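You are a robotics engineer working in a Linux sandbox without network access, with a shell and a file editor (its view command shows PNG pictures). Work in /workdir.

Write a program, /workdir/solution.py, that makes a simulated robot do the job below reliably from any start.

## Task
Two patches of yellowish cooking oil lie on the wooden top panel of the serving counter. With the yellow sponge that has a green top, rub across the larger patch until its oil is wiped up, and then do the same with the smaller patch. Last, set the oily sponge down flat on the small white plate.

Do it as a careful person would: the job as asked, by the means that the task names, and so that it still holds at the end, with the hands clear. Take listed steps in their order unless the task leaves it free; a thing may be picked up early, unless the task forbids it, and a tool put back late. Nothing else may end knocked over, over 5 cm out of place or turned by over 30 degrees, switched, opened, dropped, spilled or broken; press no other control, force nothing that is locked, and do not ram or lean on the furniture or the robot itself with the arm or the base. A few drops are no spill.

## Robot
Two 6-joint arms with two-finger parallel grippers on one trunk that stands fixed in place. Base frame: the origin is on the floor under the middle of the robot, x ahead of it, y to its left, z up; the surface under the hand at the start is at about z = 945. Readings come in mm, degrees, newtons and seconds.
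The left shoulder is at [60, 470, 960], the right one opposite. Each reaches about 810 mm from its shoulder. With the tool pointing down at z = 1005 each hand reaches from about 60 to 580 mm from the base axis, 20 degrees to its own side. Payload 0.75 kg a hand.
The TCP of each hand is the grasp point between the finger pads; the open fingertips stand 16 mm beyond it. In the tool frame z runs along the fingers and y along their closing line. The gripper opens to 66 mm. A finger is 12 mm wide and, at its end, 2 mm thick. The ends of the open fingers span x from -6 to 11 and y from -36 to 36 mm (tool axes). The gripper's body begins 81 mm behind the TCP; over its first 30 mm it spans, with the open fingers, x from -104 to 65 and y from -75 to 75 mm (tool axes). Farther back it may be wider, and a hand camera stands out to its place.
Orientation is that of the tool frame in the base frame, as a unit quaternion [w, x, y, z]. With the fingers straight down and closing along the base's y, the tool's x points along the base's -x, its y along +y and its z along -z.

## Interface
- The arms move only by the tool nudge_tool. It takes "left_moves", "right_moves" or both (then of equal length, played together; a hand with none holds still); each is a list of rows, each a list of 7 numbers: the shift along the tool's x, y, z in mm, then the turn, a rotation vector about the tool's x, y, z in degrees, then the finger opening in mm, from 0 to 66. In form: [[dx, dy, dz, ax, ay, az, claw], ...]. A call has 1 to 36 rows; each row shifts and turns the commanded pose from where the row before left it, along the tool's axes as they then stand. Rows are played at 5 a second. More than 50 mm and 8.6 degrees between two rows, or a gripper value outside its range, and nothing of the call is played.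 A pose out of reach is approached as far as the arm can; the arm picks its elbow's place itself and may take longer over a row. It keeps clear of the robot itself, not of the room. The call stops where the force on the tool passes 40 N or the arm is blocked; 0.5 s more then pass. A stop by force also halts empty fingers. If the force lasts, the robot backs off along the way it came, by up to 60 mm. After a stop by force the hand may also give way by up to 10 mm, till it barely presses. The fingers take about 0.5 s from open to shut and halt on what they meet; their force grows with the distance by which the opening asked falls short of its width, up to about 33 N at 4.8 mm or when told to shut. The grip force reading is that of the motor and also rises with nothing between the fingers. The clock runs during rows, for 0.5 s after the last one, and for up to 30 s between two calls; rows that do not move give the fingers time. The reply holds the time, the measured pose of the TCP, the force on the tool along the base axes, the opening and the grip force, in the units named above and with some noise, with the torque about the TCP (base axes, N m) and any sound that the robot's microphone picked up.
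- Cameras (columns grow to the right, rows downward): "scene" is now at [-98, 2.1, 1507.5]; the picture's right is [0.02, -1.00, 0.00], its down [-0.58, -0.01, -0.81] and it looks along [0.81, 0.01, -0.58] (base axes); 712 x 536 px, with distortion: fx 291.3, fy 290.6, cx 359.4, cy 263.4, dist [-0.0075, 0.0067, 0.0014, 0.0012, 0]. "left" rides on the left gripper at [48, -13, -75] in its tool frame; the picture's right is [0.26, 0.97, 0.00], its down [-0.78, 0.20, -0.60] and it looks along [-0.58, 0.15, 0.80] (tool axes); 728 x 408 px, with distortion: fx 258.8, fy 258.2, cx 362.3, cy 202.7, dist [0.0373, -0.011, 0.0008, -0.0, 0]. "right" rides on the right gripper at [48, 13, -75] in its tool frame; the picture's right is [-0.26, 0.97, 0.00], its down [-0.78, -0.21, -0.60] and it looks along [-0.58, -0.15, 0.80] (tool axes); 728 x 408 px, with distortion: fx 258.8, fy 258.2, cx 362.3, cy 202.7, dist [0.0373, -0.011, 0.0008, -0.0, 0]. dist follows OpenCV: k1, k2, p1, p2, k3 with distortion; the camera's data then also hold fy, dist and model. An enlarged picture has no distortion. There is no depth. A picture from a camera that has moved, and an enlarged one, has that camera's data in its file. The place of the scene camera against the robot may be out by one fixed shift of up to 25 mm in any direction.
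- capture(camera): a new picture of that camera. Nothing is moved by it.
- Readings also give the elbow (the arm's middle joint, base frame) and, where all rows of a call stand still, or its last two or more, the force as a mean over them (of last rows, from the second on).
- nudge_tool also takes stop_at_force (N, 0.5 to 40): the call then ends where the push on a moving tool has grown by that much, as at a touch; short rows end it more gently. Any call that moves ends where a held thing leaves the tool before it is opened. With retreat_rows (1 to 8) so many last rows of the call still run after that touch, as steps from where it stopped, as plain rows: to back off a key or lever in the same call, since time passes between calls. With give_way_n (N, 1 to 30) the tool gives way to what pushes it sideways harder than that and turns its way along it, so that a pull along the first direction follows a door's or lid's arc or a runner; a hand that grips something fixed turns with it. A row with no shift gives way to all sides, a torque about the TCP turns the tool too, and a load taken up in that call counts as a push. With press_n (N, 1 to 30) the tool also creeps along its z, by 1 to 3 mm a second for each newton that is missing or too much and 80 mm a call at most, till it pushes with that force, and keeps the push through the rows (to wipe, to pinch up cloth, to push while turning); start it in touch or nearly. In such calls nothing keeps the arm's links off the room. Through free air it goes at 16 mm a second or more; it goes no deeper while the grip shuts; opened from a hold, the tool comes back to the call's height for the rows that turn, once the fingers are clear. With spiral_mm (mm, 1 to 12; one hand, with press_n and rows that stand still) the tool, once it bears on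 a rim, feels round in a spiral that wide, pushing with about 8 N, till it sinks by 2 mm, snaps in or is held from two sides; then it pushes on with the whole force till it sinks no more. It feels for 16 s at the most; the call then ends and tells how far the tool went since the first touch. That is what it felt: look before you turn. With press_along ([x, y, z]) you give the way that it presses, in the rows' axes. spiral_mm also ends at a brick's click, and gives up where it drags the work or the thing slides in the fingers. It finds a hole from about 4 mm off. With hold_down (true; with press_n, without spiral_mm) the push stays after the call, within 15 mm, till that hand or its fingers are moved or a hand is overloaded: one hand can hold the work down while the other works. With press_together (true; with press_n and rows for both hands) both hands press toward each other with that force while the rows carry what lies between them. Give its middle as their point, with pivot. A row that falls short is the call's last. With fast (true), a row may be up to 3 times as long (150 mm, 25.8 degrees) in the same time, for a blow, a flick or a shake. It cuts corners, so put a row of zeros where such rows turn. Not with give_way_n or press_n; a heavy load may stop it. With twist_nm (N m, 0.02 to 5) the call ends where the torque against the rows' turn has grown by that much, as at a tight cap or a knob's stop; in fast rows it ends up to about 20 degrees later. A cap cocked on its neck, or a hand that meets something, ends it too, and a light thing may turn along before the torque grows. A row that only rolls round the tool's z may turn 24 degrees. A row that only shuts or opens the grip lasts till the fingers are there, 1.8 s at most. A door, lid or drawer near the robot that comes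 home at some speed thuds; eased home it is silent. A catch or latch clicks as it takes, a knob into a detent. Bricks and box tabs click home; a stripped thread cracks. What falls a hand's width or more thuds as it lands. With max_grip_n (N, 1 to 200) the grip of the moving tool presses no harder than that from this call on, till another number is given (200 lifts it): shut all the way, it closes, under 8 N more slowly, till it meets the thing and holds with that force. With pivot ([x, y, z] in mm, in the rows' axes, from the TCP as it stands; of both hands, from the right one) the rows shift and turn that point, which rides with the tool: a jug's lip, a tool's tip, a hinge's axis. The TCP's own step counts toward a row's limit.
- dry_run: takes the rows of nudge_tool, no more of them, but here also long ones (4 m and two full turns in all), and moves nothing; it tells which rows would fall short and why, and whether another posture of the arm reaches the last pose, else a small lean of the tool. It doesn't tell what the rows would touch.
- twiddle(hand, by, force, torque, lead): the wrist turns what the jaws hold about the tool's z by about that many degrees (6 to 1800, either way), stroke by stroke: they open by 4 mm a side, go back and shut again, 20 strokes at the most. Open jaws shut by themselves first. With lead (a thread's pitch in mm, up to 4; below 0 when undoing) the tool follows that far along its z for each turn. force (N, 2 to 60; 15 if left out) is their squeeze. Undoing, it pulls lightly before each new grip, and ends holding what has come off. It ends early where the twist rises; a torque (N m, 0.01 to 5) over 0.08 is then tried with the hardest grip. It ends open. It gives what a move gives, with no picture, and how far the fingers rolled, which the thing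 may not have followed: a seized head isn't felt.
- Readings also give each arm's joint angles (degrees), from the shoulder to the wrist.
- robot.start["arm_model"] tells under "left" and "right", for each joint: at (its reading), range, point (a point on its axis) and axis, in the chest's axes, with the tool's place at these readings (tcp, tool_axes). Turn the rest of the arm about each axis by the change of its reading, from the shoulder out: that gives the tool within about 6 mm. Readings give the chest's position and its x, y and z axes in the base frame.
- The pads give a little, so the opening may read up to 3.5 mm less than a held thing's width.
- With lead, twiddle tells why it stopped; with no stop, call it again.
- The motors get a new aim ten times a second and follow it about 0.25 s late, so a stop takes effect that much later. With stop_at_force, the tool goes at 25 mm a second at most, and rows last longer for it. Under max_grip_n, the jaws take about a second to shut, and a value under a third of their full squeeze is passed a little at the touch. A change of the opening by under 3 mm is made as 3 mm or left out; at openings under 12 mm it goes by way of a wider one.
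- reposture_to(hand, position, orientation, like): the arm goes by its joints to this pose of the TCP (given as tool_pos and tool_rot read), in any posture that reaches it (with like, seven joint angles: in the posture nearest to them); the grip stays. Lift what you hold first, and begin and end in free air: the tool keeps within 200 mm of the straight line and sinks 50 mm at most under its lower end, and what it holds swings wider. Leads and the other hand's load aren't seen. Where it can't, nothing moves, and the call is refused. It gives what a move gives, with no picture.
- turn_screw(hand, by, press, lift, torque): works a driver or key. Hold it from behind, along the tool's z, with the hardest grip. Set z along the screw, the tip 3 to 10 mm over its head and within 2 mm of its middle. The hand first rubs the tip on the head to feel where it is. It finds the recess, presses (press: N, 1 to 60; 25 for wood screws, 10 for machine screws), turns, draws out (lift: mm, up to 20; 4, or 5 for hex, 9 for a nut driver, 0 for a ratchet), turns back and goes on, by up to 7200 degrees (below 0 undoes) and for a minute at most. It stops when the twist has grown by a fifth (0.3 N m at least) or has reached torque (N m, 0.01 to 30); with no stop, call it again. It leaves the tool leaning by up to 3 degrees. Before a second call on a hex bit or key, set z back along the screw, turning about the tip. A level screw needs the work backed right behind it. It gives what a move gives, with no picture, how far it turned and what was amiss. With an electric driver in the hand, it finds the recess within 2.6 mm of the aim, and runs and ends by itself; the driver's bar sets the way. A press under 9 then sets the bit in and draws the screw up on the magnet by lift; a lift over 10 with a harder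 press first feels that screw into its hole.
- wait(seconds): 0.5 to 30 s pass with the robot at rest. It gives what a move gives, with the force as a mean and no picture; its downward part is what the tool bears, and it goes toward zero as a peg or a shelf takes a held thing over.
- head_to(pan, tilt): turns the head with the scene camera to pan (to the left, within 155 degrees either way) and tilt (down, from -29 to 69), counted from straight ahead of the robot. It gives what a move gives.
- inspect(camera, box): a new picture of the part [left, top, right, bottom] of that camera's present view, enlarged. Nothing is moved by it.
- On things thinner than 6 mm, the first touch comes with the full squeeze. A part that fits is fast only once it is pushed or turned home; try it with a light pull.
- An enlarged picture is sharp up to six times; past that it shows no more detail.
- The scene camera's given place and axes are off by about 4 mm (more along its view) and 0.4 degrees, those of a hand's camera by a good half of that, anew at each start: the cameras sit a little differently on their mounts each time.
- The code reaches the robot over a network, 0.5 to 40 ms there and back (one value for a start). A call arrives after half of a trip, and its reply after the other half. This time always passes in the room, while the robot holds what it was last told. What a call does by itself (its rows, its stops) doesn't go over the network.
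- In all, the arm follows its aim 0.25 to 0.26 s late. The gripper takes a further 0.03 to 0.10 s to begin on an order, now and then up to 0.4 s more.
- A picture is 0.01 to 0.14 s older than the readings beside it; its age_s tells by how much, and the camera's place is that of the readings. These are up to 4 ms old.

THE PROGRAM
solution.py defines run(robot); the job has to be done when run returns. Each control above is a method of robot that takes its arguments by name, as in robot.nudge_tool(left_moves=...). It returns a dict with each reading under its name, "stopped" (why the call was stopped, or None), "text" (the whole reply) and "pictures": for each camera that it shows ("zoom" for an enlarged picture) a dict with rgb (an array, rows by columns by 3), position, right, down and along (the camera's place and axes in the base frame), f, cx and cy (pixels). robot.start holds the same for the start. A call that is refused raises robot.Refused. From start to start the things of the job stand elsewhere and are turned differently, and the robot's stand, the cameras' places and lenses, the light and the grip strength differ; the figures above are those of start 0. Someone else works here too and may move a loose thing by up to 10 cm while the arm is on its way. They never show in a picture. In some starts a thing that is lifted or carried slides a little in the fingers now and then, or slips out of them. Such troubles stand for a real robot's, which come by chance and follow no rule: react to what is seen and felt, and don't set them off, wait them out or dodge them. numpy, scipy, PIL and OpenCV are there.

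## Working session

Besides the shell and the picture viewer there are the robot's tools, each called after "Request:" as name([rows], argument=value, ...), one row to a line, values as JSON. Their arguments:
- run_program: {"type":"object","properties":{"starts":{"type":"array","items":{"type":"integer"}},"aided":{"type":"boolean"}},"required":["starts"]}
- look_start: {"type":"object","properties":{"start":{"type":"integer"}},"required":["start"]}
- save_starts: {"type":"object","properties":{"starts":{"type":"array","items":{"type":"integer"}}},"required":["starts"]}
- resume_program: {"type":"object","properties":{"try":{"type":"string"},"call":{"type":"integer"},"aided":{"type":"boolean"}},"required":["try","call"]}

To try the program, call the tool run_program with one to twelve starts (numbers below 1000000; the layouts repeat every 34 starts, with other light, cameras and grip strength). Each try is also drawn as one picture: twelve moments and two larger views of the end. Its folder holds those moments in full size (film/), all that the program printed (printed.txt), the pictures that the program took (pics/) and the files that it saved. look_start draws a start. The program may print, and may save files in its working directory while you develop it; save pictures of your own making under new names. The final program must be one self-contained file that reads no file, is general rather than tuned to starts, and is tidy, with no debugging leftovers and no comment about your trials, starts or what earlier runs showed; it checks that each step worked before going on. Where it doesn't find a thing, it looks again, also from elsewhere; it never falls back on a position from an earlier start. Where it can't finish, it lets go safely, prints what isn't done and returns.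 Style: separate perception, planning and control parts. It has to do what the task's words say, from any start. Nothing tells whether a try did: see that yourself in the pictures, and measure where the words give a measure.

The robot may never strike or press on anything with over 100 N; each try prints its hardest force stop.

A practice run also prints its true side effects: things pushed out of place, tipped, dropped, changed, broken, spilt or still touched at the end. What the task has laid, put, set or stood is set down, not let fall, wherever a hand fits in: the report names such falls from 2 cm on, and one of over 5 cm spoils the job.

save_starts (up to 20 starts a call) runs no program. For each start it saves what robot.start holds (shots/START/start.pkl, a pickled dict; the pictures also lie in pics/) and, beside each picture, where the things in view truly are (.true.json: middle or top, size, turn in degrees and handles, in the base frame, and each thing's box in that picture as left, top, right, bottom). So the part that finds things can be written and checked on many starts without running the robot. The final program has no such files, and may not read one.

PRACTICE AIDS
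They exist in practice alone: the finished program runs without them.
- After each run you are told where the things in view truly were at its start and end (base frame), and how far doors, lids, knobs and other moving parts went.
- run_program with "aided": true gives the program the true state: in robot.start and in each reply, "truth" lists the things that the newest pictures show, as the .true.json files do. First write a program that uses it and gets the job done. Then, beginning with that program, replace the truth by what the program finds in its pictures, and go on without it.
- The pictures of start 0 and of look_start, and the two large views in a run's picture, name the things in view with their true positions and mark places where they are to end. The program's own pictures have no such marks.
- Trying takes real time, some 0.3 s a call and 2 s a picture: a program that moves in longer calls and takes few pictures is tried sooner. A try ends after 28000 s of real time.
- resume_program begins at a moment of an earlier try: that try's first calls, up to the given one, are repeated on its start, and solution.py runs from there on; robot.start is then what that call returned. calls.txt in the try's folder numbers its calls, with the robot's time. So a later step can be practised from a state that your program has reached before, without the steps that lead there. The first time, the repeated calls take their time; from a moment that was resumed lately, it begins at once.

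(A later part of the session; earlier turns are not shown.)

```bash
cd /workdir && cat parts/4_control.py; cat build.sh; cat dev/t5.py dev/t1.py dev/common.py
```

```text
# ---------------------------------------------------------------------------------------
# Control
# ---------------------------------------------------------------------------------------

OPEN, SHUT = 66.0, 0.0
GRIP_FORCE, RUB_FORCE, TOUCH_FORCE = 11.0, 3.0, 1.5
HELD_GAPS = (18.0, 59.0)
MAX_ROWS = 36
STROKES_PER_LANE = 6


class Setback(Exception):
    """A step went wrong, and can be tried again from a fresh look."""


class GiveUp(Exception):
    """The job can't be finished."""


class Arm:
    """Moves one arm and knows how it holds the sponge."""

    def __init__(self, robot, hand):
        self.robot, self.hand = robot, hand
        self.reach = Reach(robot.start["arm_model"][hand], np.array(robot.start["chest position"]))
        self.opening = OPEN
        self.grip = self.hold = self.lean = None
        self.read(robot.start)
        view = View(robot.start["pictures"][hand])
        self.given_mount = self.pose.inverse() @ view.pose
        self.mounts = []
        self.learn_mount(view)

    def read(self, reply):
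        w, x, y, z = reply[self.hand + "_tool_rot"]
        self.pose = Pose(np.array(reply[self.hand + "_tool_pos"]),
                         Rotation.from_quat([x, y, z, w]).as_matrix())
        self.gap = reply[self.hand + "_finger_gap"]
        self.reply = reply

    def learn_mount(self, view):
        mount = camera_on_tool(view, self.pose)
        if mount is not None:
            self.mounts.append(mount.position)

    def look(self, tips_are_free):
        """A picture from the hand camera, placed where the fingertips show it to be."""
        view = View(self.robot.capture(camera=self.hand)["pictures"][self.hand])
        self.pose = view.pose @ self.given_mount.inverse()
        if tips_are_free:
            self.learn_mount(view)
        if self.mounts:
            view.pose = self.pose @ Pose(np.median(self.mounts, 0), self.given_mount.axes)
        return view

    def play(self, rows, **options):
        """Play rows of (shift, turn); raises a Setback on a stop or when the sponge is gone."""
        rows = [[*map(float, row), self.opening] for row in rows]
        for first in range(0, len(rows), MAX_ROWS):
            reply = self.robot.nudge_tool(
                **{self.hand + "_moves": rows[first:first + MAX_ROWS]}, **options)
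            self.read(reply)
            if self.grip and self.gap < HELD_GAPS[0]:
                self.grip = None
                raise Setback("the sponge slipped out of the fingers")
            if reply["stopped"]:
                raise Setback(reply["stopped"])

    def follow(self, poses, step):
        """Go through the poses, in rows no longer than the step."""
        rows, last = [], self.pose
        for pose in poses:
            shift, spin = pose.position - last.position, last.turn_to(pose)
            count = int(max(np.linalg.norm(shift) / step, np.linalg.norm(spin) / 6.0)) + 1
            for k in range(count):
                axes = last.axes @ turn(spin * k / count)
                rows.append(np.r_[axes.T @ shift, spin] / count)
            last = pose
        self.play(rows + [np.zeros(6)])

    def settle(self, target, tolerance, step=12.0):
        """Correct the soft joints' error until the tool is this near the target."""
        for _ in range(3):
            if np.linalg.norm(target.position - self.pose.position) < tolerance:
                return
            self.follow([target], step)

    def move(self, target, tolerance, step=30.0):
        self.follow([target], step)
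        self.settle(target, tolerance)

    def press_down(self, force):
        """Creep down until the sponge bears on what lies under it."""
        for _ in range(5):
            height = self.pose.position[2]
            self.play(np.zeros((7, 6)), press_n=force,
                      press_along=[float(v) for v in -self.pose.axes[2]])
            dbg(self, "press")
            if height - self.pose.position[2] < 1.5:
                return

    def open(self):
        self.grip, self.opening = None, OPEN
        self.play(np.zeros((3, 6)))

    def close_on(self, sponge, grip):
        """Shut the fingers softly on the sponge, whose pose is given as the arm reads it."""
        self.opening = SHUT
        self.play(np.zeros((6, 6)), max_grip_n=GRIP_FORCE)
        if not HELD_GAPS[0] < self.gap < HELD_GAPS[1]:
            raise Setback("the fingers did not close on the sponge")
        hold = sponge.inverse() @ self.pose
        hold = hold.swung(-hold.heading, hold.position)
        self.grip, self.hold = grip, Pose(hold.position * [1, 0, 1], hold.axes)
        outward = bearing(sponge.position - self.reach.shoulder)
        self.lean = turn(-outward * UP) @ sponge.axes @ turn((outward - sponge.heading) * UP)

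    @property
    def sponge_point(self):
        """Where the held sponge is on the map."""
        return (self.pose @ self.hold.inverse()).position - self.reach.shift

    def holding_at(self, point, heading):
        """The tool's pose that has the held sponge level at a point of the map."""
        outward = self.reach.outward(point)
        axes = turn(outward * UP) @ self.lean @ turn((heading - outward) * UP)
        return Pose(point + self.reach.shift, axes) @ self.hold

    def above(self, point, heading, height):
        """The point this high on the line that the held sponge comes down along."""
        back = (self.grip.pose(height).position - self.grip.pose().position)[0]
        return point + height * UP + back * direction(heading)

    def lift(self, z):
        """Raise the held sponge to at least the height z of the map."""
        rise = z - self.sponge_point[2]
        if rise > 3.0:
            shift = self.above(np.zeros(3), self.pose.heading, rise)
            self.move(self.pose.shifted(shift), 5.0, step=15.0)

    def carry(self, point, heading):
        """Take the lifted sponge level to a point of the map."""
        start, start_heading = self.sponge_point, self.pose.heading
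        shares = np.linspace(0.0, 1.0, 2 + int(abs(heading - start_heading) / 30.0))[1:]
        poses = [self.holding_at(start + share * (point - start),
                                 start_heading + share * (heading - start_heading))
                 for share in shares]
        self.follow(poses, 25.0)
        self.settle(poses[-1], 12.0)

    def touch_down(self, point, heading, force):
        """Lower the held sponge from above onto the point; gives how high above it it stops."""
        self.follow([self.holding_at(point + 20.0 * UP, heading)], 10.0)
        self.follow([self.holding_at(point + 9.0 * UP, heading)], 8.0)
        self.press_down(force)
        return self.sponge_point[2] - point[2]

    def sweep(self, angles):
        """Swing about the shoulder to each of these headings in turn."""
        now = self.reach.outward(self.sponge_point)
        path = np.concatenate([np.linspace(a, b, 7)[1:] for a, b in zip([now, *angles], angles)])
        self.follow([self.pose.swung(angle - now, self.reach.shoulder) for angle in path], 25.0)

    def back_off(self):
        """Open the fingers and draw them out, up and back along the way they point."""
        if self.opening != OPEN:
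            self.open()
        way = UP - 0.9 * self.pose.axes[:, 2] * [1, 1, 0]
        self.move(self.pose.shifted(LOOK_HEIGHT * way), 20.0, step=12.0)

    def park(self):
        """Take the empty hand high and to its own side, clear of the counter and the view."""
        rest = Pose(self.reach.shoulder + [230.0, 0.0, 190.0], turn([0.0, 180.0, 0.0]))
        if np.linalg.norm(rest.position - self.pose.position) > 30.0:
            self.move(rest, 25.0)


class Head:
    """Finds the things of the job with the head camera. Its sightings make up the map."""

    AIMS = ((0.0, 48.0), (-15.0, 55.0), (15.0, 42.0), (0.0, 36.0))

    def __init__(self, robot):
        self.robot = robot
        self.area = Area(np.array([180.0, -520.0]), np.array([860.0, 420.0]), COUNTER_Z)
        self.aim = self.whole = None

    def turn_to(self, aim):
        if aim != self.aim:
            self.robot.head_to(pan=aim[0], tilt=aim[1])
            self.robot.wait(seconds=0.5)
            self.aim = aim
            self.whole = View(self.robot.capture(camera="scene")["pictures"]["scene"])

    def zoom(self, area):
        """An enlarged picture of the area."""
        pixels = self.whole.project(area.corners)
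        size = self.whole.size
        middle = np.clip((pixels.min(0) + pixels.max(0)) / 2, size / 12, size - size / 12)
        half = np.maximum(np.ptp(pixels, axis=0) / 2, size / 12)
        box = np.r_[np.maximum(middle - half, 0), np.minimum(middle + half, size)]
        reply = self.robot.inspect(camera="scene", box=[int(edge) for edge in box])
        return View(reply["pictures"]["zoom"])

    def search(self, what, find):
        """What find gives for a view of the counter, from other angles if need be."""
        for aim in (self.aim or self.AIMS[0], *self.AIMS[1:], self.AIMS[0]):
            self.turn_to(aim)
            found = find(self.zoom(self.area))
            if found is not None:
                return found
        raise GiveUp(f"could not find {what}")

    def plate_near(self, point, reach):
        """The plate's middle and apparent radius if it stands within reach of the point."""
        area = Area.around(np.r_[point[:2], self.area.z], PLATE_RADIUS + 25.0 + reach)
        view = self.zoom(area)
        return view, find_plate(view, area)

    def measure_level(self):
        """Set the counter's height on the map so that the plate has its true size."""
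        def find(view):
            rough = find_plate(view, self.area)
            return rough and self.plate_near(rough[0], 10.0)[1]
        _, radius = self.search("the plate", find)
        drop = self.whole.pose.position[2] - self.area.z - PLATE_RIM
        self.area.z += float(np.clip(drop * (1 - PLATE_RADIUS / radius), -35.0, 35.0))

    def plate(self, last_seen=None):
        found = self.plate_near(last_seen, 110.0)[1] if last_seen is not None else None
        return (found or self.search("the plate", lambda view: find_plate(view, self.area)))[0]

    def patches(self):
        def find(view):
            patches = find_oil(view, self.area)
            return patches if len(patches) == 2 else None
        return self.search("both patches of oil", find)

    def sponge(self, plate):
        """The sponge's pose, on the counter or on the plate."""
        def find(view):
            rough = spot_sponge(view, self.area.z)
            if rough is None:
                return None
            on_plate = np.linalg.norm(rough.position - plate) < PLATE_RADIUS + SPONGE_LENGTH / 2
            close = self.zoom(Area.around(rough.position, 110.0))
            guess = spot_sponge(close, self.area.z + PLATE_FLOOR * on_plate)
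            slacks = (10.0, 1.0) if on_plate else (0.5, 0.1)
            return guess and fit_sponge(close, green_outline(close), guess, *slacks)
        return self.search("the sponge", find)

    def free_counter(self, sponge):
        return FreeCounter(*find_free_counter(self.zoom(self.area), self.area, sponge))


class Job:
    """The steps of the job, each checked before the next."""

    def __init__(self, robot):
        self.robot = robot
        self.head = Head(robot)
        self.arms = {hand: Arm(robot, hand) for hand in HANDS}
        self.reaches = {hand: arm.reach for hand, arm in self.arms.items()}
        self.gauged = set()
        self.patches, self.plate, self.free = [], None, None
        self.to_do = ["wipe up the larger patch", "wipe up the smaller patch",
                      "set the sponge down on the plate"]

    @property
    def holder(self):
        return next((arm for arm in self.arms.values() if arm.grip), None)

    @property
    def carry_z(self):
        return self.head.area.z + CARRY_HEIGHT

    @property
    def goals(self):
        return [*(Goal(patch.centre, (-LANE_SHIFT, LANE_SHIFT)) for patch in self.patches),
                Goal(self.plate + PLATE_FLOOR * UP, (-8.0,))]

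    def run(self):
        self.retry(self.survey)
        while self.patches:
            self.retry(self.wipe)
            self.patches.pop(0)
            print("done:", self.to_do.pop(0))
        self.retry(self.lay_on_plate)
        print("done:", self.to_do.pop(0))

    def retry(self, step):
        for _ in range(8):
            try:
                return step()
            except (Setback, self.robot.Refused) as trouble:
                print("trying again:", trouble)
                self.recover()
        raise GiveUp("too many setbacks")

    def recover(self):
        """Lift a held sponge clear and take empty hands out of the way."""
        for arm in self.arms.values():
            for _ in range(3):
                try:
                    if arm.grip:
                        arm.lift(self.carry_z)
                    else:
                        if arm.opening != OPEN or arm.pose.position[2] < COUNTER_Z + 80.0:
                            arm.back_off()
                        arm.park()
                    break
                except (Setback, self.robot.Refused) as trouble:
                    print("while drawing back:", trouble)

    def survey(self):
        for arm in self.arms.values():
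            arm.park()
        self.head.measure_level()
        for reach in self.reaches.values():
            reach.shift = (COUNTER_Z - self.head.area.z) * UP
        self.patches = self.head.patches()
        print("DBG level", self.head.area.z, [(p.centre.round(), p.area) for p in self.patches])

    def free_counter(self):
        free = self.free.without(self.plate, PLATE_RADIUS)
        for patch in self.patches:
            free = free.without(patch.centre, patch.radius + 10.0)
        return free

    def take_sponge(self, serves):
        """The arm that holds the sponge with a grip that serves, after a relay if need be."""
        for _ in range(4):
            if not self.holder:
                self.pick_up()
            if serves(self.holder):
                return self.holder
            self.relay(self.holder)
        raise GiveUp("no grip on the sponge reaches the place")

    def pick_up(self):
        self.plate = self.head.plate(self.plate)
        sponge = self.head.sponge(self.plate)
        self.free = self.head.free_counter(sponge)
        plan = None
        for _ in range(4):
            last, plan = plan, plan_pick(self.reaches, sponge, self.goals, self.free_counter(),
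                                         plan and plan[0].hand)
            print("DBG plan", plan, sponge.position.round(1), sponge.heading.round(1), self.plate.round(1))
            if plan is None:
                raise GiveUp("the sponge is out of reach")
            if plan == last:
                break
            if last and last[0].hand != plan[0].hand:
                self.arms[last[0].hand].park()
            seen = self.gauge(*plan, sponge)
        grip, heading = last
        arm = self.arms[grip.hand]
        seen = self.straddle(arm, grip, seen)
        self.set_shift(arm, seen.position - sponge.position)
        arm.close_on(seen, grip)
        dbg(arm, "closed")
        arm.lift(self.carry_z)
        dbg(arm, "lifted")

    def set_shift(self, arm, shift):
        self.gauged.add(arm.hand)
        for hand, reach in self.reaches.items():
            if hand == arm.hand or hand not in self.gauged:
                reach.shift = shift

    def gauge(self, grip, heading, sponge):
        """Bring the hand over the sponge; gives the sponge's pose as that arm reads it."""
        arm = self.arms[grip.hand]
        expected = Pose.level(sponge.position + arm.reach.shift, heading)
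        arm.move(expected @ grip.pose(LOOK_HEIGHT), 15.0)
        view = arm.look(tips_are_free=True)
        if sponge_has_moved(self.head.zoom(Area.around(sponge.position, 180.0)), sponge):
            raise Setback("the sponge has been moved")
        seen = fit_sponge(view, green_outline(view), expected, 5.0, 15.0)
        if seen is None or np.linalg.norm(seen.position - expected.position) > 60.0:
            raise Setback("the hand camera doesn't see the sponge where it should be")
        self.set_shift(arm, seen.position - sponge.position)
        print("DBG gauge", arm.reach.shift.round(1), expected.turn_to(seen).round(1), len(arm.mounts))
        return seen

    def straddle(self, arm, grip, sponge):
        """Lower the open fingers round the sponge under the hand camera; gives its last pose."""
        def step_to(height):
            arm.follow([sponge @ grip.pose(height)], 8.0)
            view = arm.look(tips_are_free=height > 30.0)
            seen = fit_sponge(view, green_outline(view), sponge, 1.5, 3.0)
            if (seen is None or np.linalg.norm(seen.position - sponge.position) > 14.0
                    or np.linalg.norm(sponge.turn_to(seen)) > 9.0):
                raise Setback("the sponge did not stay where it was")
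            error = ((seen.inverse() @ arm.pose).position - grip.pose(height).position)
            print("DBG  h", height, error.round(1), (seen.position - sponge.position).round(1), (seen @ grip.pose()).turn_to(arm.pose).round(1))
            return seen, error

        for height in (46.0, 37.0):
            sponge, error = step_to(height)
        for height in (30.0, 29.0, 28.0, 28.0, 28.0):
            sponge, error = step_to(height)
            if abs(error[1]) < 1.3:
                break
        else:
            raise Setback("could not centre the fingers over the sponge")
        sponge, error = step_to(15.0)
        for _ in range(3):
            sponge, error = step_to(0.0)
            if abs(error[2]) < 2.5 and abs(error[0]) < 6.0:
                return sponge
        raise Setback("the fingers did not get down round the sponge")

    def set_down(self, arm, point, heading):
        """Lay the held sponge on a point of the map, and take the hand away."""
        height = arm.touch_down(point, heading, TOUCH_FORCE)
        dbg(arm, f"touch {height:.1f} off {(arm.sponge_point - point).round(1)}")
        if height > 14.0:
            raise Setback("the sponge came down on something")

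    def relay(self, arm):
        """Lay the sponge on the counter where a better grip can take it."""
        _, point, heading = plan_relay(self.reaches, arm.grip, arm.sponge_point, self.goals,
                                       self.free_counter())
        print("DBG relay", point, heading)
        if point is None:
            raise GiveUp("no grip on the sponge reaches the place")
        arm.lift(self.carry_z)
        arm.carry(arm.above(point, heading, CARRY_HEIGHT), heading)
        self.set_down(arm, point, heading)
        arm.back_off()
        arm.park()

    def wipe(self):
        """Rub the first patch, and then what is left of it, until the wood is clean."""
        patch, others = self.patches[0], self.patches[1:]
        oil, film_rounds = patch.points, 0
        for _ in range(7):
            arm = self.take_sponge(lambda arm: self.lanes(arm, oil))
            for lane in self.lanes(arm, oil):
                self.rub(arm, *lane)
            oil, film = self.inspect(arm, patch, others)
            print("DBG left", len(oil), len(film))
            if not len(oil):
                if not len(film) or film_rounds == 2:
                    return
                film_rounds += 1
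            oil = np.vstack([oil, film])
        raise GiveUp("some oil does not come off")

    def lanes(self, arm, oil):
        rim = self.plate + PLATE_RADIUS * direction(np.arange(0.0, 360.0, 5.0))
        obstacles = np.vstack([rim, *(patch.points for patch in self.patches[1:])])
        return plan_lanes(arm.reach, arm.grip, oil, obstacles)

    def rub(self, arm, radius, low, high):
        now = arm.reach.outward(arm.sponge_point)
        first, second = sorted((low, high), key=lambda angle: abs(angle - now))
        point = arc_point(arm.reach, radius, first, self.head.area.z)
        arm.carry(arm.above(point, first, CARRY_HEIGHT), first)
        height = arm.touch_down(point, first, RUB_FORCE)
        dbg(arm, f"lane {radius:.0f} {np.radians(high - low) * radius:.0f} h {height:.1f} off {(arm.sponge_point - point).round(1)}")
        if height > 14.0:
            raise Setback("the sponge came down on something")
        arm.sweep([second, first] * (STROKES_PER_LANE // 2))
        dbg(arm, f"swept {(arm.sponge_point - point).round(1)}")
        arm.lift(self.carry_z)

    def inspect(self, arm, patch, others):
        """Hold the sponge aside and look at what is left of the patch."""
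        point = plan_step_aside(arm.reach, arm.grip, patch.centre, self.free_counter())
        if point is not None:
            arm.carry(point + CARRY_HEIGHT * UP, arm.reach.outward(point))
        area = Area.around(patch.centre, np.array([90.0, 170.0]))
        print("DBG aside", point, arm.sponge_point.round(1))
        return self.head.search("the wiped place", lambda _: find_leftovers(
            self.head.zoom(area), patch, others))

    def lay_on_plate(self):
        self.plate = self.head.plate(self.plate)
        arm = self.take_sponge(lambda arm: self.plate_aim(arm) is not None)
        point = self.plate_aim(arm)
        heading = arm.reach.outward(point)
        arm.carry(arm.above(point, heading, CARRY_HEIGHT - PLATE_FLOOR), heading)
        self.check_plate()
        self.set_down(arm, point, heading)
        self.check_plate()
        arm.back_off()
        arm.park()
        self.plate = self.head.plate(self.plate)
        sponge = self.head.sponge(self.plate)
        off = np.linalg.norm((sponge.position - self.plate)[:2])
        slant = np.degrees(np.arccos(sponge.axes[2, 2]))
        print("DBG final", off, slant, (sponge.position - self.plate).round(1))
        if off > 26.0 or slant > 9.0:
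            raise Setback("the sponge doesn't lie flat in the plate")

    def plate_aim(self, arm):
        return plan_plate_aim(arm.reach, arm.grip, self.plate)

    def check_plate(self):
        before, self.plate = self.plate, self.head.plate(self.plate)
        if np.linalg.norm(self.plate - before) > 6.0:
            raise Setback("the plate has been moved")

    def let_go(self):
        """Lay a held sponge on the nearest free place of the counter and clear the hands."""
        arm = self.holder
        if arm:
            try:
                points, _ = self.free_counter().spots()
                headings = arm.reach.outward(points)
                cost = np.linalg.norm(points - arm.sponge_point, axis=1) + limited(
                    arm.reach.pick_strain(arm.grip, points, headings))
                if len(points) and np.isfinite(cost.min()):
                    point, heading = points[cost.argmin()], headings[cost.argmin()]
                    arm.lift(self.carry_z)
                    arm.carry(arm.above(point, heading, CARRY_HEIGHT), heading)
                arm.press_down(TOUCH_FORCE)
            except (Setback, self.robot.Refused) as trouble:
                print("while laying the sponge down:", trouble)
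            arm.grip = None
        self.recover()


def dbg(arm, text):
    r, h = arm.reply, arm.hand
    print("DBG", r["time_s"], text, arm.pose.position.round(1), "F", r[h + "_contact_force"], "gap", arm.gap,
          [(t["centre"], t["top_z"]) for t in r.get("truth", []) if t["name"] == "sponge"])


def run(robot):
    job = Job(robot)
    try:
        job.run()
    except GiveUp as reason:
        job.let_go()
        print(f"Stopped: {reason}. Not done: {'; '.join(job.to_do)}.")
cd /workdir; cat parts/1_geometry.py parts/2_perception.py parts/3_planning.py parts/4_control.py > solution.py; cp solution.py dev/per.py
from t1 import *
import pickle
lay=pickle.load(open('layouts.pkl','rb'))
np.set_printoptions(precision=0,suppress=True,linewidth=200)
for i in range(34):
    d,th=load(i); L=lay[i]; z=np.array([1,1,0]); Z=945*UP
    reaches={h:Reach(d['arm_model'][h],np.array(d['chest position'])) for h in HANDS}
    big,small,pl=(L[k]*z+Z for k in('big','small','plate'))
    X,Y=np.meshgrid(np.arange(180,860,8.),np.arange(-520,420,8.),indexing='ij'); P=np.c_[X.ravel(),Y.ravel(),np.full(X.size,945.)]
    free=FreeCounter(P,P[:,0]-(big[0]-115)).without(pl,85).without(big,45).without(small,35).without(np.array(th['nail brush']['centre']),50)
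    goals=[Goal(big,(-16,16)),Goal(small,(-16,16)),Goal(pl+6*UP,(-8,))]
    t=time.time(); sp=Pose.level(L['sponge']*z+Z,L['yaw']); g,h=plan_pick(reaches,sp,goals,free)
    txt=f'{i} {g.hand} {g.tilt:.0f} h{h:.0f} s{reaches[g.hand].pick_strain(g,sp.position,h):.2f}'
    if reaches[g.hand].goal_strain(g,goals[0])>1 or i in():
        c,p,hh=plan_relay(reaches,g,sp.position,goals,free); sp=Pose.level(p,hh); g,h=plan_pick(reaches,sp,goals,free)
        txt+=f' -> {p[:2]} {hh:.0f} {g.hand} {g.tilt:.0f} h{h:.0f} s{reaches[g.hand].pick_strain(g,sp.position,h):.2f}'
    print(txt,['%.2f'%reaches[g.hand].goal_strain(g,x) for x in goals],[None if (a:=plan_step_aside(reaches[g.hand],g,c,free)) is None else (a-c)[:2].round().tolist() for c in (big,small)],'%.1fs'%(time.time()-t))
from per import *
from common import load
import json,glob,time
def pic(path):
    p=json.load(open(path[:-4]+'.json')); p['rgb']=cv2.imread(path)[...,::-1].copy(); return View(p)
if __name__=='__main__':
  np.set_printoptions(precision=1,suppress=True,linewidth=200)
  A=Area(np.array([180.,-520]),np.array([880.,420]),945.)
  items=[(int(f.split('start')[1].split('/')[0]),pic(f)) for f in sorted(glob.glob('../runs/006_start*/pics/*zoom.png'))]
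  items+=[(i,View(load(i)[0]['pictures']['scene'])) for i in range(40)]
  for i,v in items:
    d,th=load(i); t=time.time()
    s=spot_sponge(v,945.); s2=s and fit_sponge(v,green_outline(v),s,.3,20.)
    z=s2.position[2] if s2 else 945.
    A.z=z
    pl=find_plate(v,A); oil=find_oil(v,A)
    es=s2.position-[*th['sponge']['centre'][:2],945] if s2 else None
    ep=None if pl is None else pl-[*th['small tea plate']['centre'][:2],945]
    mounts=[]
    for h in HANDS:
        q=d[h+'_tool_rot']; tool=Pose(np.array(d[h+'_tool_pos']),Rotation.from_quat([*q[1:],q[0]]).as_matrix())
        mounts.append(camera_on_tool(View(d['pictures'][h]),tool) is not None)
    print(i,'sp',es,'pl-sp',None if ep is None or es is None else (ep-es)[:2],[(*p.centre[:2].round().astype(int).tolist(),int(p.area)) for p in oil],'' if all(mounts) else mounts)
import pickle, json, numpy as np, cv2, os
def load(i):
    d=pickle.load(open(f'/workdir/shots/{i}/start.pkl','rb'))
    th={}
    for c in ['scene','left','right']:
        for t in json.load(open(f'/workdir/shots/{i}/pics/000_{c}.true.json'))['things']:
            th.setdefault(t['name'],t)
    return d,th
def project(p,P):
    P=np.asarray(P,float); R=np.array([p['right'],p['down'],p['along']])
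    c=(P-p['position'])@R.T
    x=c[...,0]/c[...,2]; y=c[...,1]/c[...,2]
    k=p.get('dist')
    if k is not None:
        r2=x*x+y*y; s=1+k[0]*r2+k[1]*r2*r2+k[4]*r2**3
        x,y=x*s+2*k[2]*x*y+k[3]*(r2+2*x*x), y*s+k[2]*(r2+2*y*y)+2*k[3]*x*y
    return np.stack([p['f']*x+p['cx'],p.get('fy',p['f'])*y+p['cy']],-1)
def ortho(p,x0,x1,y0,y1,z,s=1.0):
    xs=np.arange(x1,x0,-s); ys=np.arange(y1,y0,-s)
    X,Y=np.meshgrid(xs,ys,indexing='ij')
    uv=project(p,np.stack([X,Y,np.full_like(X,z,dtype=float)],-1)).astype(np.float32)
    return cv2.remap(p['rgb'],uv[...,0],uv[...,1],cv2.INTER_CUBIC),xs,ys
```

```bash
cd /workdir && sh build.sh && cd dev && python3 t5.py
```

```text
0 left 38 h6 s0.03 ['0.66', '0.50', '0.90'] [[49.0, 195.0], [102.0, 172.0]] 0.5s
1 left 30 h4 s0.08 -> [300.  16.] -116 right 10 h64 s0.61 ['0.00', '0.12', '0.09'] [[75.0, -222.0], [48.0, -197.0]] 2.1s
2 left 45 h-79 s0.13 ['0.91', '0.92', '0.59'] [[174.0, 254.0], [147.0, 71.0]] 0.4s
3 right 20 h107 s0.90 ['0.00', '0.17', '0.30'] [[101.0, -185.0], [50.0, -192.0]] 0.9s
4 left 38 h-42 s0.24 -> [308. -56.] -96 right 10 h84 s0.09 ['0.00', '0.34', '0.55'] [[106.0, -170.0], [47.0, -185.0]] 1.2s
5 left 38 h-67 s0.00 ['0.70', '0.31', '0.68'] [[47.0, 195.0], [92.0, 212.0]] 0.3s
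6 right 38 h55 s0.30 ['0.78', '0.88', '0.79'] [[115.0, -164.0], [64.0, -187.0]] 1.2s
7 left 45 h11 s0.10 ['0.89', '0.98', '0.61'] [[119.0, 161.0], [84.0, 186.0]] 0.3s
8 right 20 h79 s0.06 ['0.00', '0.60', '0.50'] [[111.0, -163.0], [44.0, -194.0]] 0.7s
9 right 20 h30 s0.43 ['0.00', '0.41', '0.36'] [[114.0, -164.0], [63.0, -187.0]] 0.3s
10 right 10 h-3 s0.95 ['0.00', '0.37', '0.55'] [[115.0, -165.0], [56.0, -196.0]] 0.6s
11 right 38 h48 s0.27 ['0.68', '0.80', '0.77'] [[137.0, -146.0], [54.0, -193.0]] 1.1s
12 left 20 h-18 s0.13 ['0.00', '0.42', '0.49'] [[71.0, 187.0], [108.0, 172.0]] 0.1s
13 left 30 h-7 s0.00 -> [356.  16.] -96 right 30 h84 s0.06 ['0.34', '0.61', '0.22'] [[107.0, -170.0], [48.0, -185.0]] 2.1s
14 left 10 h-63 s0.00 -> [324. 104.] -115 right 38 h65 s0.18 ['0.77', '0.79', '0.73'] [[122.0, -159.0], [39.0, -198.0]] 2.2s
15 left 38 h12 s0.00 ['0.50', '0.85', '1.47'] [[156.0, 126.0], [105.0, 199.0]] 0.5s
16 right 30 h8 s0.90 ['0.15', '0.32', '1.44'] [[135.0, -148.0], [44.0, -195.0]] 0.9s
17 left 30 h-34 s0.54 ['0.16', '0.81', '0.05'] [[55.0, 191.0], [20.0, 256.0]] 0.0s
18 right 20 h1 s0.77 ['0.00', '0.35', '0.00'] [[101.0, -186.0], [50.0, -185.0]] 0.4s
19 right 38 h79 s0.74 ['0.76', '0.79', '0.52'] [[83.0, -215.0], [48.0, -198.0]] 1.1s
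20 right 30 h96 s0.13 ['0.29', '0.34', '0.05'] [[109.0, -167.0], [34.0, -198.0]] 0.9s
21 left 38 h-6 s0.01 ['0.63', '0.58', '0.27'] [[57.0, 192.0], [62.0, 241.0]] 0.4s
22 left 38 h46 s0.67 ['0.67', '0.47', '0.26'] [[43.0, 196.0], [144.0, 101.0]] 0.3s
23 left 45 h-10 s0.32 ['0.60', '1.66', '2.32'] [[160.0, 116.0], [101.0, 197.0]] 0.0s
24 left 38 h-123 s0.50 ['0.67', '0.48', '0.65'] [[58.0, 192.0], [95.0, 201.0]] 0.8s
25 left 20 h-71 s0.00 -> [300.  56.] -115 right 30 h65 s0.00 ['0.34', '0.77', '0.76'] [[119.0, -163.0], [52.0, -194.0]] 2.1s
26 left 45 h17 s0.12 ['0.96', '0.55', '0.79'] [[88.0, 180.0], [61.0, 237.0]] 0.3s
27 left 30 h-29 s0.00 -> [356.  16.] -96 right 30 h84 s0.06 ['0.33', '0.53', '0.05'] [[109.0, -170.0], [42.0, -193.0]] 1.9s
28 left 38 h13 s0.19 ['0.67', '0.45', '0.24'] [[41.0, 197.0], [86.0, 182.0]] 0.4s
29 left 30 h-31 s0.03 -> [348.   8.] -96 right 30 h84 s0.00 ['0.32', '0.53', '0.76'] [[109.0, -165.0], [50.0, -196.0]] 1.9s
30 right 38 h125 s0.97 ['0.78', '0.81', '0.50'] [[100.0, -184.0], [65.0, -191.0]] 0.7s
31 left 38 h-3 s0.28 ['0.78', '0.51', '0.69'] [[54.0, 192.0], [131.0, 153.0]] 0.3s
32 left 45 h-42 s0.94 ['0.94', '0.63', '0.91'] [[99.0, 175.0], [88.0, 184.0]] 0.2s
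33 right 30 h68 s0.67 ['0.26', '0.34', '0.27'] [[109.0, -172.0], [58.0, -187.0]] 1.0s
```

Request:
run_program(starts=[0,2], aided=true)

```text
start 0: the program ran to its end; ended at 120 s after 93 calls; force stops 0; side effects: none; picture: runs/007_start0/film.png
truly, at the start (base frame, mm): sponge middle [356.0, 199.0, 961.0]; small tea plate middle [543.0, -51.0, 955.0], turned -113.0 degrees; nail brush middle [500.0, -300.0, 962.0], turned -90.0 degrees
truly, at the end (base frame, mm): sponge middle [406.0, 104.0, 961.0]; small tea plate middle [543.0, -51.0, 955.0], turned -113.0 degrees; nail brush middle [500.0, -300.0, 962.0], turned -90.0 degrees
ff [ 2.4 -4.5 15.6] [373.8  58.8 966.7] F [-2.5, 3.5, 6.2] gap 32.4 [([378.0, 41.0, 961.0], 978.0)]
trying again: the sponge came down on something
DBG 59.6 press [374.4  59.5 965.9] F [-5.9, 4.2, 9.1] gap 32.4 [([379.0, 42.0, 961.0], 978.0)]
DBG 61.5 press [375.1  58.6 965.6] F [-4.6, 4.9, 9.5] gap 32.4 [([380.0, 41.0, 961.0], 978.0)]
DBG 61.5 lane 524 86 h 14.5 off [ 3.7 -4.7 14.5] [375.1  58.6 965.6] F [-4.6, 4.9, 9.5] gap 32.4 [([380.0, 41.0, 961.0], 978.0)]
trying again: the sponge came down on something
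DBG 69.2 press [373.7  59.1 966.8] F [-3.5, 3.1, 6.6] gap 32.4 [([379.0, 41.0, 961.0], 977.0)]
DBG 71.1 press [373.7  59.1 966.4] F [-3.6, 5.3, 9.3] gap 32.4 [([379.0, 41.0, 961.0], 977.0)]
DBG 71.1 lane 524 86 h 15.3 off [ 2.3 -4.2 15.3] [373.7  59.1 966.4] F [-3.6, 5.3, 9.3] gap 32.4 [([379.0, 41.0, 961.0], 977.0)]
trying again: the sponge came down on something
DBG 79.7 press [375.5  59.4 966.3] F [-2.7, 3.8, 7.4] gap 32.4 [([380.0, 42.0, 961.0], 978.0)]
DBG 81.7 press [375.5  59.5 966. ] F [-1.9, 2.4, 8.3] gap 32.4 [([380.0, 42.0, 961.0], 978.0)]
DBG 81.7 lane 524 86 h 14.9 off [ 4.2 -3.8 14.9] [375.5  59.5 966. ] F [-1.9, 2.4, 8.3] gap 32.4 [([380.0, 42.0, 961.0], 978.0)]
trying again: the sponge came down on something
DBG 89.5 press [373.5  60.1 968.4] F [-1.8, 2.8, 9.0] gap 32.0 [([379.0, 42.0, 961.0], 977.0)]
DBG 89.5 lane 524 86 h 17.3 off [ 2.1 -3.1 17.3] [373.5  60.1 968.4] F [-1.8, 2.8, 9.0] gap 32.0 [([379.0, 42.0, 961.0], 977.0)]
trying again: the sponge came down on something
DBG 97.2 press [374.2  59.4 967. ] F [-1.9, 3.5, 7.4] gap 32.4 [([379.0, 42.0, 961.0], 977.0)]
DBG 99.1 press [374.3  59.4 966.4] F [-0.1, 0.4, 11.5] gap 32.4 [([379.0, 42.0, 961.0], 978.0)]
DBG 99.1 lane 524 86 h 15.3 off [ 3.  -3.8 15.3] [374.3  59.4 966.4] F [-0.1, 0.4, 11.5] gap 32.4 [([379.0, 42.0, 961.0], 978.0)]
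trying again: the sponge came down on something
DBG 105.5 press [397.4 122.5 991.8] F [8.5, -7.1, 3.6] gap 31.6 [([406.0, 105.0, 981.0], 1000.0)]
DBG 107.4 press [397.4 122.9 988.7] F [4.4, -5.4, 5.8] gap 31.6 [([406.0, 105.0, 978.0], 997.0)]
DBG 109.3 press [396.8 123.4 983.8] F [1.4, -0.6, 5.3] gap 31.6 [([405.0, 105.0, 973.0], 992.0)]
DBG 111.2 press [397.1 123.2 978.5] F [1.6, 0.0, 6.2] gap 31.6 [([405.0, 105.0, 968.0], 987.0)]
DBG 113.1 press [397.3 123.3 975.9] F [1.5, -1.8, 6.9] gap 31.6 [([405.0, 105.0, 966.0], 984.0)]
Stopped: too many setbacks. Not done: wipe up the larger patch; wipe up the smaller patch; set the sponge down on the plate.

start 2: the program ran to its end; ended at 207 s after 143 calls; force stops 0; side effects: none; picture: runs/007_start2/film.png
truly, at the start (base frame, mm): sponge middle [395.0, 138.0, 961.0]; small tea plate middle [565.0, 62.0, 955.0], turned 119.0 degrees; nail brush middle [550.0, -350.0, 962.0], turned -90.0 degrees
truly, at the end (base frame, mm): sponge middle [403.0, 40.0, 961.0]; small tea plate middle [565.0, 62.0, 955.0], turned 119.0 degrees; nail brush middle [550.0, -350.0, 962.0], turned -90.0 degrees
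0.0)]
DBG aside [572.         232.         936.23841343] [572.8 234.2 976.1]
DBG left 0 0
done: wipe up the larger patch
DBG 118.5 press [ 417.1 -142.8  969.4] F [10.9, -20.0, 8.5] gap 30.6 [([422.0, -168.0, 961.0], 978.0)]
DBG 120.4 press [ 417.2 -142.8  969. ] F [10.0, -17.1, 6.5] gap 30.6 [([422.0, -168.0, 961.0], 978.0)]
DBG 120.4 lane 721 70 h -1.0 off [ 0.2 -2.9 -1. ] [ 417.2 -142.8  969. ] F [10.0, -17.1, 6.5] gap 30.6 [([422.0, -168.0, 961.0], 978.0)]
DBG 129.0 swept [-8.8 -5.2 -1.2] [ 408.7 -144.9  968.8] F [8.1, -18.6, 6.9] gap 30.6 [([412.0, -171.0, 961.0], 979.0)]
DBG 138.2 press [ 427.  -150.2  968.9] F [14.6, -21.4, 8.4] gap 30.6 [([433.0, -176.0, 962.0], 979.0)]
DBG 140.1 press [ 426.7 -150.2  968.9] F [12.0, -18.6, 7.5] gap 30.6 [([433.0, -176.0, 962.0], 979.0)]
DBG 140.1 lane 737 71 h -1.1 off [ 2.1  3.7 -1.1] [ 426.7 -150.2  968.9] F [12.0, -18.6, 7.5] gap 30.6 [([433.0, -176.0, 962.0], 979.0)]
DBG 148.5 swept [-8.1  0.4  2. ] [ 416.7 -153.3  971.9] F [6.0, -12.6, 7.9] gap 30.4 [([421.0, -179.0, 962.0], 979.0)]
DBG 157.4 press [ 411.7 -127.9  974.3] F [4.7, -8.1, 8.6] gap 30.1 [([417.0, -153.0, 963.0], 980.0)]
DBG 159.3 press [ 412.  -128.2  971.1] F [5.8, -9.0, 10.0] gap 30.4 [([417.0, -153.0, 962.0], 978.0)]
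DBG 161.2 press [ 412.4 -128.9  969.5] F [4.3, -7.7, 9.8] gap 30.6 [([417.0, -154.0, 961.0], 977.0)]
DBG 163.3 press [ 412.1 -129.   968. ] F [4.6, -8.5, 11.7] gap 30.6 [([417.0, -154.0, 961.0], 977.0)]
DBG 165.2 press [ 412.5 -129.2  967.1] F [6.8, -11.0, 11.4] gap 30.8 [([417.0, -154.0, 961.0], 977.0)]
DBG 165.2 lane 705 70 h -2.5 off [ 3.4 -4.1 -2.5] [ 412.5 -129.2  967.1] F [6.8, -11.0, 11.4] gap 30.8 [([417.0, -154.0, 961.0], 977.0)]
DBG 173.8 swept [-12.7 -13.3  -4.4] [ 397.1 -138.   965.2] F [-12.0, 10.1, 4.2] gap 30.6 [([400.0, -164.0, 961.0], 980.0)]
DBG aside [420.          24.         936.23841343] [417.9  22.9 981.4]
DBG left 0 0
done: wipe up the smaller patch
DBG 192.1 press [ 395.3   55.2 1007.4] F [9.2, -10.0, 1.1] gap 29.9 [([404.0, 32.0, 994.0], 1013.0)]
DBG 194.0 press [ 395.4   54.9 1004. ] F [3.6, -4.5, 4.8] gap 29.9 [([404.0, 32.0, 991.0], 1010.0)]
DBG 195.9 press [394.7  55.8 998.9] F [0.7, -1.1, 6.8] gap 29.9 [([404.0, 32.0, 986.0], 1005.0)]
DBG 197.9 press [394.5  55.3 996.1] F [0.0, -1.8, 6.6] gap 29.9 [([403.0, 32.0, 983.0], 1002.0)]
DBG 199.8 press [394.7  55.4 993.2] F [0.4, -2.0, 6.4] gap 29.9 [([404.0, 32.0, 980.0], 999.0)]
Stopped: could not find the plate. Not done: set the sponge down on the plate.
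```

```bash
cd /workdir && head -40 runs/007_start0/printed.txt | cut -c1-220; echo; head -50 runs/007_start2/printed.txt | cut -c1-220; ls runs/007_start2/pics
```

```text
DBG level 950.2455549938804 [(array([317.,  12., 950.]), np.float64(3108.0)), (array([ 326., -126.,  950.]), np.float64(1552.0))]
DBG plan (Grip(hand='left', tilt=38.0), np.float64(6.696271338125825)) [334.1 192.7 968.8] 6.7 [538.3 -46.4 950.2]
DBG gauge [ 16.8  18.3 -24.8] [2.4 2.7 0.8] 2
DBG plan (Grip(hand='left', tilt=38.0), np.float64(6.696271338125825)) [334.1 192.7 968.8] 6.7 [538.3 -46.4 950.2]
DBG  h 46.0 [ 1.2 -0.1  5.5] [ 0.8 -1.3  0.1] [ 0.6 -0.9 -0.6]
DBG  h 37.0 [-1.   0.9  0. ] [ 0.9 -0.3 -0.9] [-0.   0.2  0.2]
DBG  h 30.0 [-0.7 -0.1 -0. ] [ 0.8 -0.4  0.1] [-0.1  0.5  0.3]
DBG  h 15.0 [-1.1  1.1  1.7] [ 0.9 -0.4 -0.5] [0.1 0.2 0. ]
DBG  h 0.0 [ 0.2  0.7 -0.2] [ 1.4 -0.4 -0.4] [-0.4  0.3 -0.4]
DBG 23.8 closed [344.3 206.8 969.8] F [-0.6, 2.0, 2.8] gap 38.6 [([356.0, 199.0, 961.0], 977.0)]
DBG 26.0 lifted [333.  204.9 990.7] F [0.5, 0.4, -9.3] gap 32.8 [([345.0, 198.0, 978.0], 997.0)]
DBG 34.6 press [375.2  59.3 968. ] F [-1.2, 0.3, 9.0] gap 32.0 [([380.0, 41.0, 961.0], 977.0)]
DBG 34.6 lane 524 86 h 16.9 off [ 3.8 -3.9 16.9] [375.2  59.3 968. ] F [-1.2, 0.3, 9.0] gap 32.0 [([380.0, 41.0, 961.0], 977.0)]
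trying again: the sponge came down on something
DBG 42.3 press [375.3  59.3 966.9] F [-2.2, 4.2, 6.8] gap 32.4 [([380.0, 42.0, 961.0], 978.0)]
DBG 44.2 press [375.2  59.4 966.5] F [-1.9, 2.1, 8.1] gap 32.4 [([380.0, 42.0, 961.0], 978.0)]
DBG 44.2 lane 524 86 h 15.4 off [ 3.8 -3.9 15.4] [375.2  59.4 966.5] F [-1.9, 2.1, 8.1] gap 32.4 [([380.0, 42.0, 961.0], 978.0)]
trying again: the sponge came down on something
DBG 51.9 press [373.8  58.8 966.7] F [-2.5, 3.5, 6.2] gap 32.4 [([378.0, 41.0, 961.0], 978.0)]
DBG 51.9 lane 524 86 h 15.6 off [ 2.4 -4.5 15.6] [373.8  58.8 966.7] F [-2.5, 3.5, 6.2] gap 32.4 [([378.0, 41.0, 961.0], 978.0)]
trying again: the sponge came down on something
DBG 59.6 press [374.4  59.5 965.9] F [-5.9, 4.2, 9.1] gap 32.4 [([379.0, 42.0, 961.0], 978.0)]
DBG 61.5 press [375.1  58.6 965.6] F [-4.6, 4.9, 9.5] gap 32.4 [([380.0, 41.0, 961.0], 978.0)]
DBG 61.5 lane 524 86 h 14.5 off [ 3.7 -4.7 14.5] [375.1  58.6 965.6] F [-4.6, 4.9, 9.5] gap 32.4 [([380.0, 41.0, 961.0], 978.0)]
trying again: the sponge came down on something
DBG 69.2 press [373.7  59.1 966.8] F [-3.5, 3.1, 6.6] gap 32.4 [([379.0, 41.0, 961.0], 977.0)]
DBG 71.1 press [373.7  59.1 966.4] F [-3.6, 5.3, 9.3] gap 32.4 [([379.0, 41.0, 961.0], 977.0)]
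DBG 71.1 lane 524 86 h 15.3 off [ 2.3 -4.2 15.3] [373.7  59.1 966.4] F [-3.6, 5.3, 9.3] gap 32.4 [([379.0, 41.0, 961.0], 977.0)]
trying again: the sponge came down on something
DBG 79.7 press [375.5  59.4 966.3] F [-2.7, 3.8, 7.4] gap 32.4 [([380.0, 42.0, 961.0], 978.0)]
DBG 81.7 press [375.5  59.5 966. ] F [-1.9, 2.4, 8.3] gap 32.4 [([380.0, 42.0, 961.0], 978.0)]
DBG 81.7 lane 524 86 h 14.9 off [ 4.2 -3.8 14.9] [375.5  59.5 966. ] F [-1.9, 2.4, 8.3] gap 32.4 [([380.0, 42.0, 961.0], 978.0)]
trying again: the sponge came down on something
DBG 89.5 press [373.5  60.1 968.4] F [-1.8, 2.8, 9.0] gap 32.0 [([379.0, 42.0, 961.0], 977.0)]
DBG 89.5 lane 524 86 h 17.3 off [ 2.1 -3.1 17.3] [373.5  60.1 968.4] F [-1.8, 2.8, 9.0] gap 32.0 [([379.0, 42.0, 961.0], 977.0)]
trying again: the sponge came down on something
DBG 97.2 press [374.2  59.4 967. ] F [-1.9, 3.5, 7.4] gap 32.4 [([379.0, 42.0, 961.0], 977.0)]
DBG 99.1 press [374.3  59.4 966.4] F [-0.1, 0.4, 11.5] gap 32.4 [([379.0, 42.0, 961.0], 978.0)]
DBG 99.1 lane 524 86 h 15.3 off [ 3.  -3.8 15.3] [374.3  59.4 966.4] F [-0.1, 0.4, 11.5] gap 32.4 [([379.0, 42.0, 961.0], 978.0)]
trying again: the sponge came down on something

DBG level 936.2384134291509 [(array([382., -32., 936.]), np.float64(3140.0)), (array([ 392., -170.,  936.]), np.float64(1544.0))]
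DBG plan (Grip(hand='left', tilt=45.0), np.float64(-78.89827656412285)) [396.  143.3 945.9] 101.1 [574.9  72.3 936.2]
DBG gauge [-4.9  1.5  4.8] [-3.1  0.4  0.4] 2
DBG plan (Grip(hand='left', tilt=45.0), np.float64(-78.89827656412285)) [396.  143.3 945.9] 101.1 [574.9  72.3 936.2]
DBG  h 46.0 [ 1.8 -1.8  2. ] [ 1.7 -0.6 -1. ] [ 0.   0.1 -0. ]
DBG  h 37.0 [ 2.7 -0.2  3.7] [ 0.6 -0.2 -0.3] [-0.3 -0.2  0.3]
DBG  h 30.0 [-0.7 -0.1  0.2] [ 0.6  0.4 -0.5] [-0.3 -0.2  0.3]
DBG  h 15.0 [-2.3 -1.1  1.1] [ 0.8 -1.3 -1.2] [-1.4  1.2  0.8]
trying again: the sponge did not stay where it was
DBG plan (Grip(hand='left', tilt=45.0), np.float64(-89.39473042180816)) [384.9 138.4 943. ] 90.6 [574.3  71.7 936.2]
DBG gauge [-6.   1.5  9. ] [-3.  -0.1  0.2] 3
DBG plan (Grip(hand='left', tilt=45.0), np.float64(-89.39473042180816)) [384.9 138.4 943. ] 90.6 [574.3  71.7 936.2]
DBG  h 46.0 [-0.6 -2.3  1.4] [ 0.9 -0.4 -1.1] [0.2 0.  0.6]
DBG  h 37.0 [1.5 0.9 2.8] [ 0.4 -0.2 -0.3] [-0.1 -0.4 -0. ]
DBG  h 30.0 [ 0.5 -0.7  2.7] [ 0.3  0.  -0.8] [-0.1  0.1  0.1]
DBG  h 15.0 [-0.2  0.  -0. ] [ 1.1 -0.9 -0.8] [-0.1  0.5 -0.1]
DBG  h 0.0 [-0.9  0.4  1. ] [ 0.5 -0.2 -1.1] [ 0.4  0.3 -0. ]
DBG 41.8 closed [382.3 153.3 976.3] F [-2.5, 0.9, 3.0] gap 37.7 [([380.0, 131.0, 961.0], 977.0)]
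DBG 44.3 lifted [ 381.2  172.8 1009. ] F [0.8, -2.2, -8.9] gap 31.1 [([379.0, 150.0, 989.0], 1008.0)]
DBG 52.3 press [415.6   5.3 976.7] F [1.0, -1.8, 7.8] gap 30.6 [([423.0, -18.0, 964.0], 983.0)]
DBG 54.2 press [415.7   4.8 975.5] F [1.1, -1.6, 7.6] gap 30.8 [([423.0, -18.0, 964.0], 981.0)]
DBG 54.2 lane 595 86 h 5.7 off [ 4.  -2.9  5.7] [415.7   4.8 975.5] F [1.1, -1.6, 7.6] gap 30.8 [([423.0, -18.0, 964.0], 981.0)]
DBG 62.6 swept [-0.5 -6.3  2.3] [411.5   1.6 972.1] F [-7.1, 4.4, 1.9] gap 30.8 [([418.0, -22.0, 962.0], 979.0)]
DBG 71.7 press [424.9  -9.4 976.7] F [1.2, -0.5, 7.0] gap 30.4 [([433.0, -32.0, 964.0], 982.0)]
DBG 73.6 press [425.3  -9.8 975.4] F [1.7, -1.1, 7.8] gap 30.6 [([433.0, -33.0, 963.0], 981.0)]
DBG 73.6 lane 611 88 h 5.6 off [ 4.2 -4.6  5.6] [425.3  -9.8 975.4] F [1.7, -1.1, 7.8] gap 30.6 [([433.0, -33.0, 963.0], 981.0)]
DBG 82.1 swept [-4.5 -9.1  0.3] [417.1 -14.3 970.2] F [-3.4, -2.6, 2.2] gap 30.6 [([424.0, -39.0, 962.0], 980.0)]
DBG 91.2 press [406.4  16.4 976.7] F [0.6, -0.2, 7.5] gap 30.1 [([414.0, -7.0, 964.0], 982.0)]
DBG 93.2 press [406.1  15.9 975.1] F [1.9, -2.4, 7.9] gap 30.1 [([414.0, -7.0, 963.0], 981.0)]
DBG 95.1 press [406.1  15.9 974.6] F [1.1, -1.0, 7.7] gap 30.1 [([414.0, -7.0, 963.0], 980.0)]
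DBG 95.1 lane 579 85 h 4.9 off [ 3.8 -5.   4.9] [406.1  15.9 974.6] F [1.1, -1.0, 7.7] gap 30.1 [([414.0, -7.0, 963.0], 980.0)]
DBG 103.5 swept [-3.  -8.9  0.3] [399.6  12.  970.1] F [-0.8, -4.8, 5.7] gap 30.4 [([406.0, -13.0, 962.0], 980.0)]
DBG aside [572.         232.         936.23841343] [572.8 234.2 976.1]
DBG left 0 0
done: wipe up the larger patch
DBG 118.5 press [ 417.1 -142.8  969.4] F [10.9, -20.0, 8.5] gap 30.6 [([422.0, -168.0, 961.0], 978.0)]
DBG 120.4 press [ 417.2 -142.8  969. ] F [10.0, -17.1, 6.5] gap 30.6 [([422.0, -168.0, 961.0], 978.0)]
DBG 120.4 lane 721 70 h -1.0 off [ 0.2 -2.9 -1. ] [ 417.2 -142.8  969. ] F [10.0, -17.1, 6.5] gap 30.6 [([422.0, -168.0, 961.0], 978.0)]
DBG 129.0 swept [-8.8 -5.2 -1.2] [ 408.7 -144.9  968.8] F [8.1, -18.6, 6.9] gap 30.6 [([412.0, -171.0, 961.0], 979.0)]
DBG 138.2 press [ 427.  -150.2  968.9] F [14.6, -21.4, 8.4] gap 30.6 [([433.0, -176.0, 962.0], 979.0)]
DBG 140.1 press [ 426.7 -150.2  968.9] F [12.0, -18.6, 7.5] gap 30.6 [([433.0, -176.0, 962.0], 979.0)]
DBG 140.1 lane 737 71 h -1.1 off [ 2.1  3.7 -1.1] [ 426.7 -150.2  968.9] F [12.0, -18.6, 7.5] gap 30.6 [([433.0, -176.0, 962.0], 979.0)]
DBG 148.5 swept [-8.1  0.4  2. ] [ 416.7 -153.3  971.9] F [6.0, -12.6, 7.9] gap 30.4 [([421.0, -179.0, 962.0], 979.0)]
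DBG 157.4 press [ 411.7 -127.9  974.3] F [4.7, -8.1, 8.6] gap 30.1 [([417.0, -153.0, 963.0], 980.0)]
DBG 159.3 press [ 412.  -128.2  971.1] F [5.8, -9.0, 10.0] gap 30.4 [([417.0, -153.0, 962.0], 978.0)]
DBG 161.2 press [ 412.4 -128.9  969.5] F [4.3, -7.7, 9.8] gap 30.6 [([417.0, -154.0, 961.0], 977.0)]
DBG 163.3 press [ 412.1 -129.   968. ] F [4.6, -8.5, 11.7] gap 30.6 [([417.0, -154.0, 961.0], 977.0)]
DBG 165.2 press [ 412.5 -129.2  967.1] F [6.8, -11.0, 11.4] gap 30.8 [([417.0, -154.0, 961.0], 977.0)]
DBG 165.2 lane 705 70 h -2.5 off [ 3.4 -4.1 -2.5] [ 412.5 -129.2  967.1] F [6.8, -11.0, 11.4] gap 30.8 [([417.0, -154.0, 961.0], 977.0)]
DBG 173.8 swept [-12.7 -13.3  -4.4] [ 397.1 -138.   965.2] F [-12.0, 10.1, 4.2] gap 30.6 [([400.0, -164.0, 961.0], 980.0)]
000_left.json
000_left.png
000_right.json
000_right.png
000_scene.json
000_scene.png
006_scene.json
006_scene.png
007_zoom.json
007_zoom.png
008_zoom.json
008_zoom.png
009_zoom.json
009_zoom.png
010_zoom.json
010_zoom.png
011_zoom.json
011_zoom.png
012_zoom.json
012_zoom.png
013_zoom.json
013_zoom.png
015_left.json
015_left.png
016_zoom.json
016_zoom.png
019_left.json
019_left.png
021_left.json
021_left.png
023_left.json
023_left.png
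025_left.json
025_left.png
027_left.json
027_left.png
031_zoom.json
031_zoom.png
032_zoom.json
032_zoom.png
033_zoom.json
033_zoom.png
034_zoom.json
034_zoom.png
037_left.json
037_left.png
038_zoom.json
038_zoom.png
040_left.json
040_left.png
042_left.json
042_left.png
044_left.json
044_left.png
047_left.json
047_left.png
049_left.json
049_left.png
096_zoom.json
096_zoom.png
097_zoom.json
097_zoom.png
137_zoom.json
137_zoom.png
138_zoom.json
138_zoom.png
139_zoom.json
139_zoom.png
140_zoom.json
140_zoom.png
144_scene.json
144_scene.png
145_zoom.json
145_zoom.png
148_scene.json
148_scene.png
149_zoom.json
149_zoom.png
152_scene.json
152_scene.png
153_zoom.json
153_zoom.png
156_scene.json
156_scene.png
157_zoom.json
157_zoom.png
```

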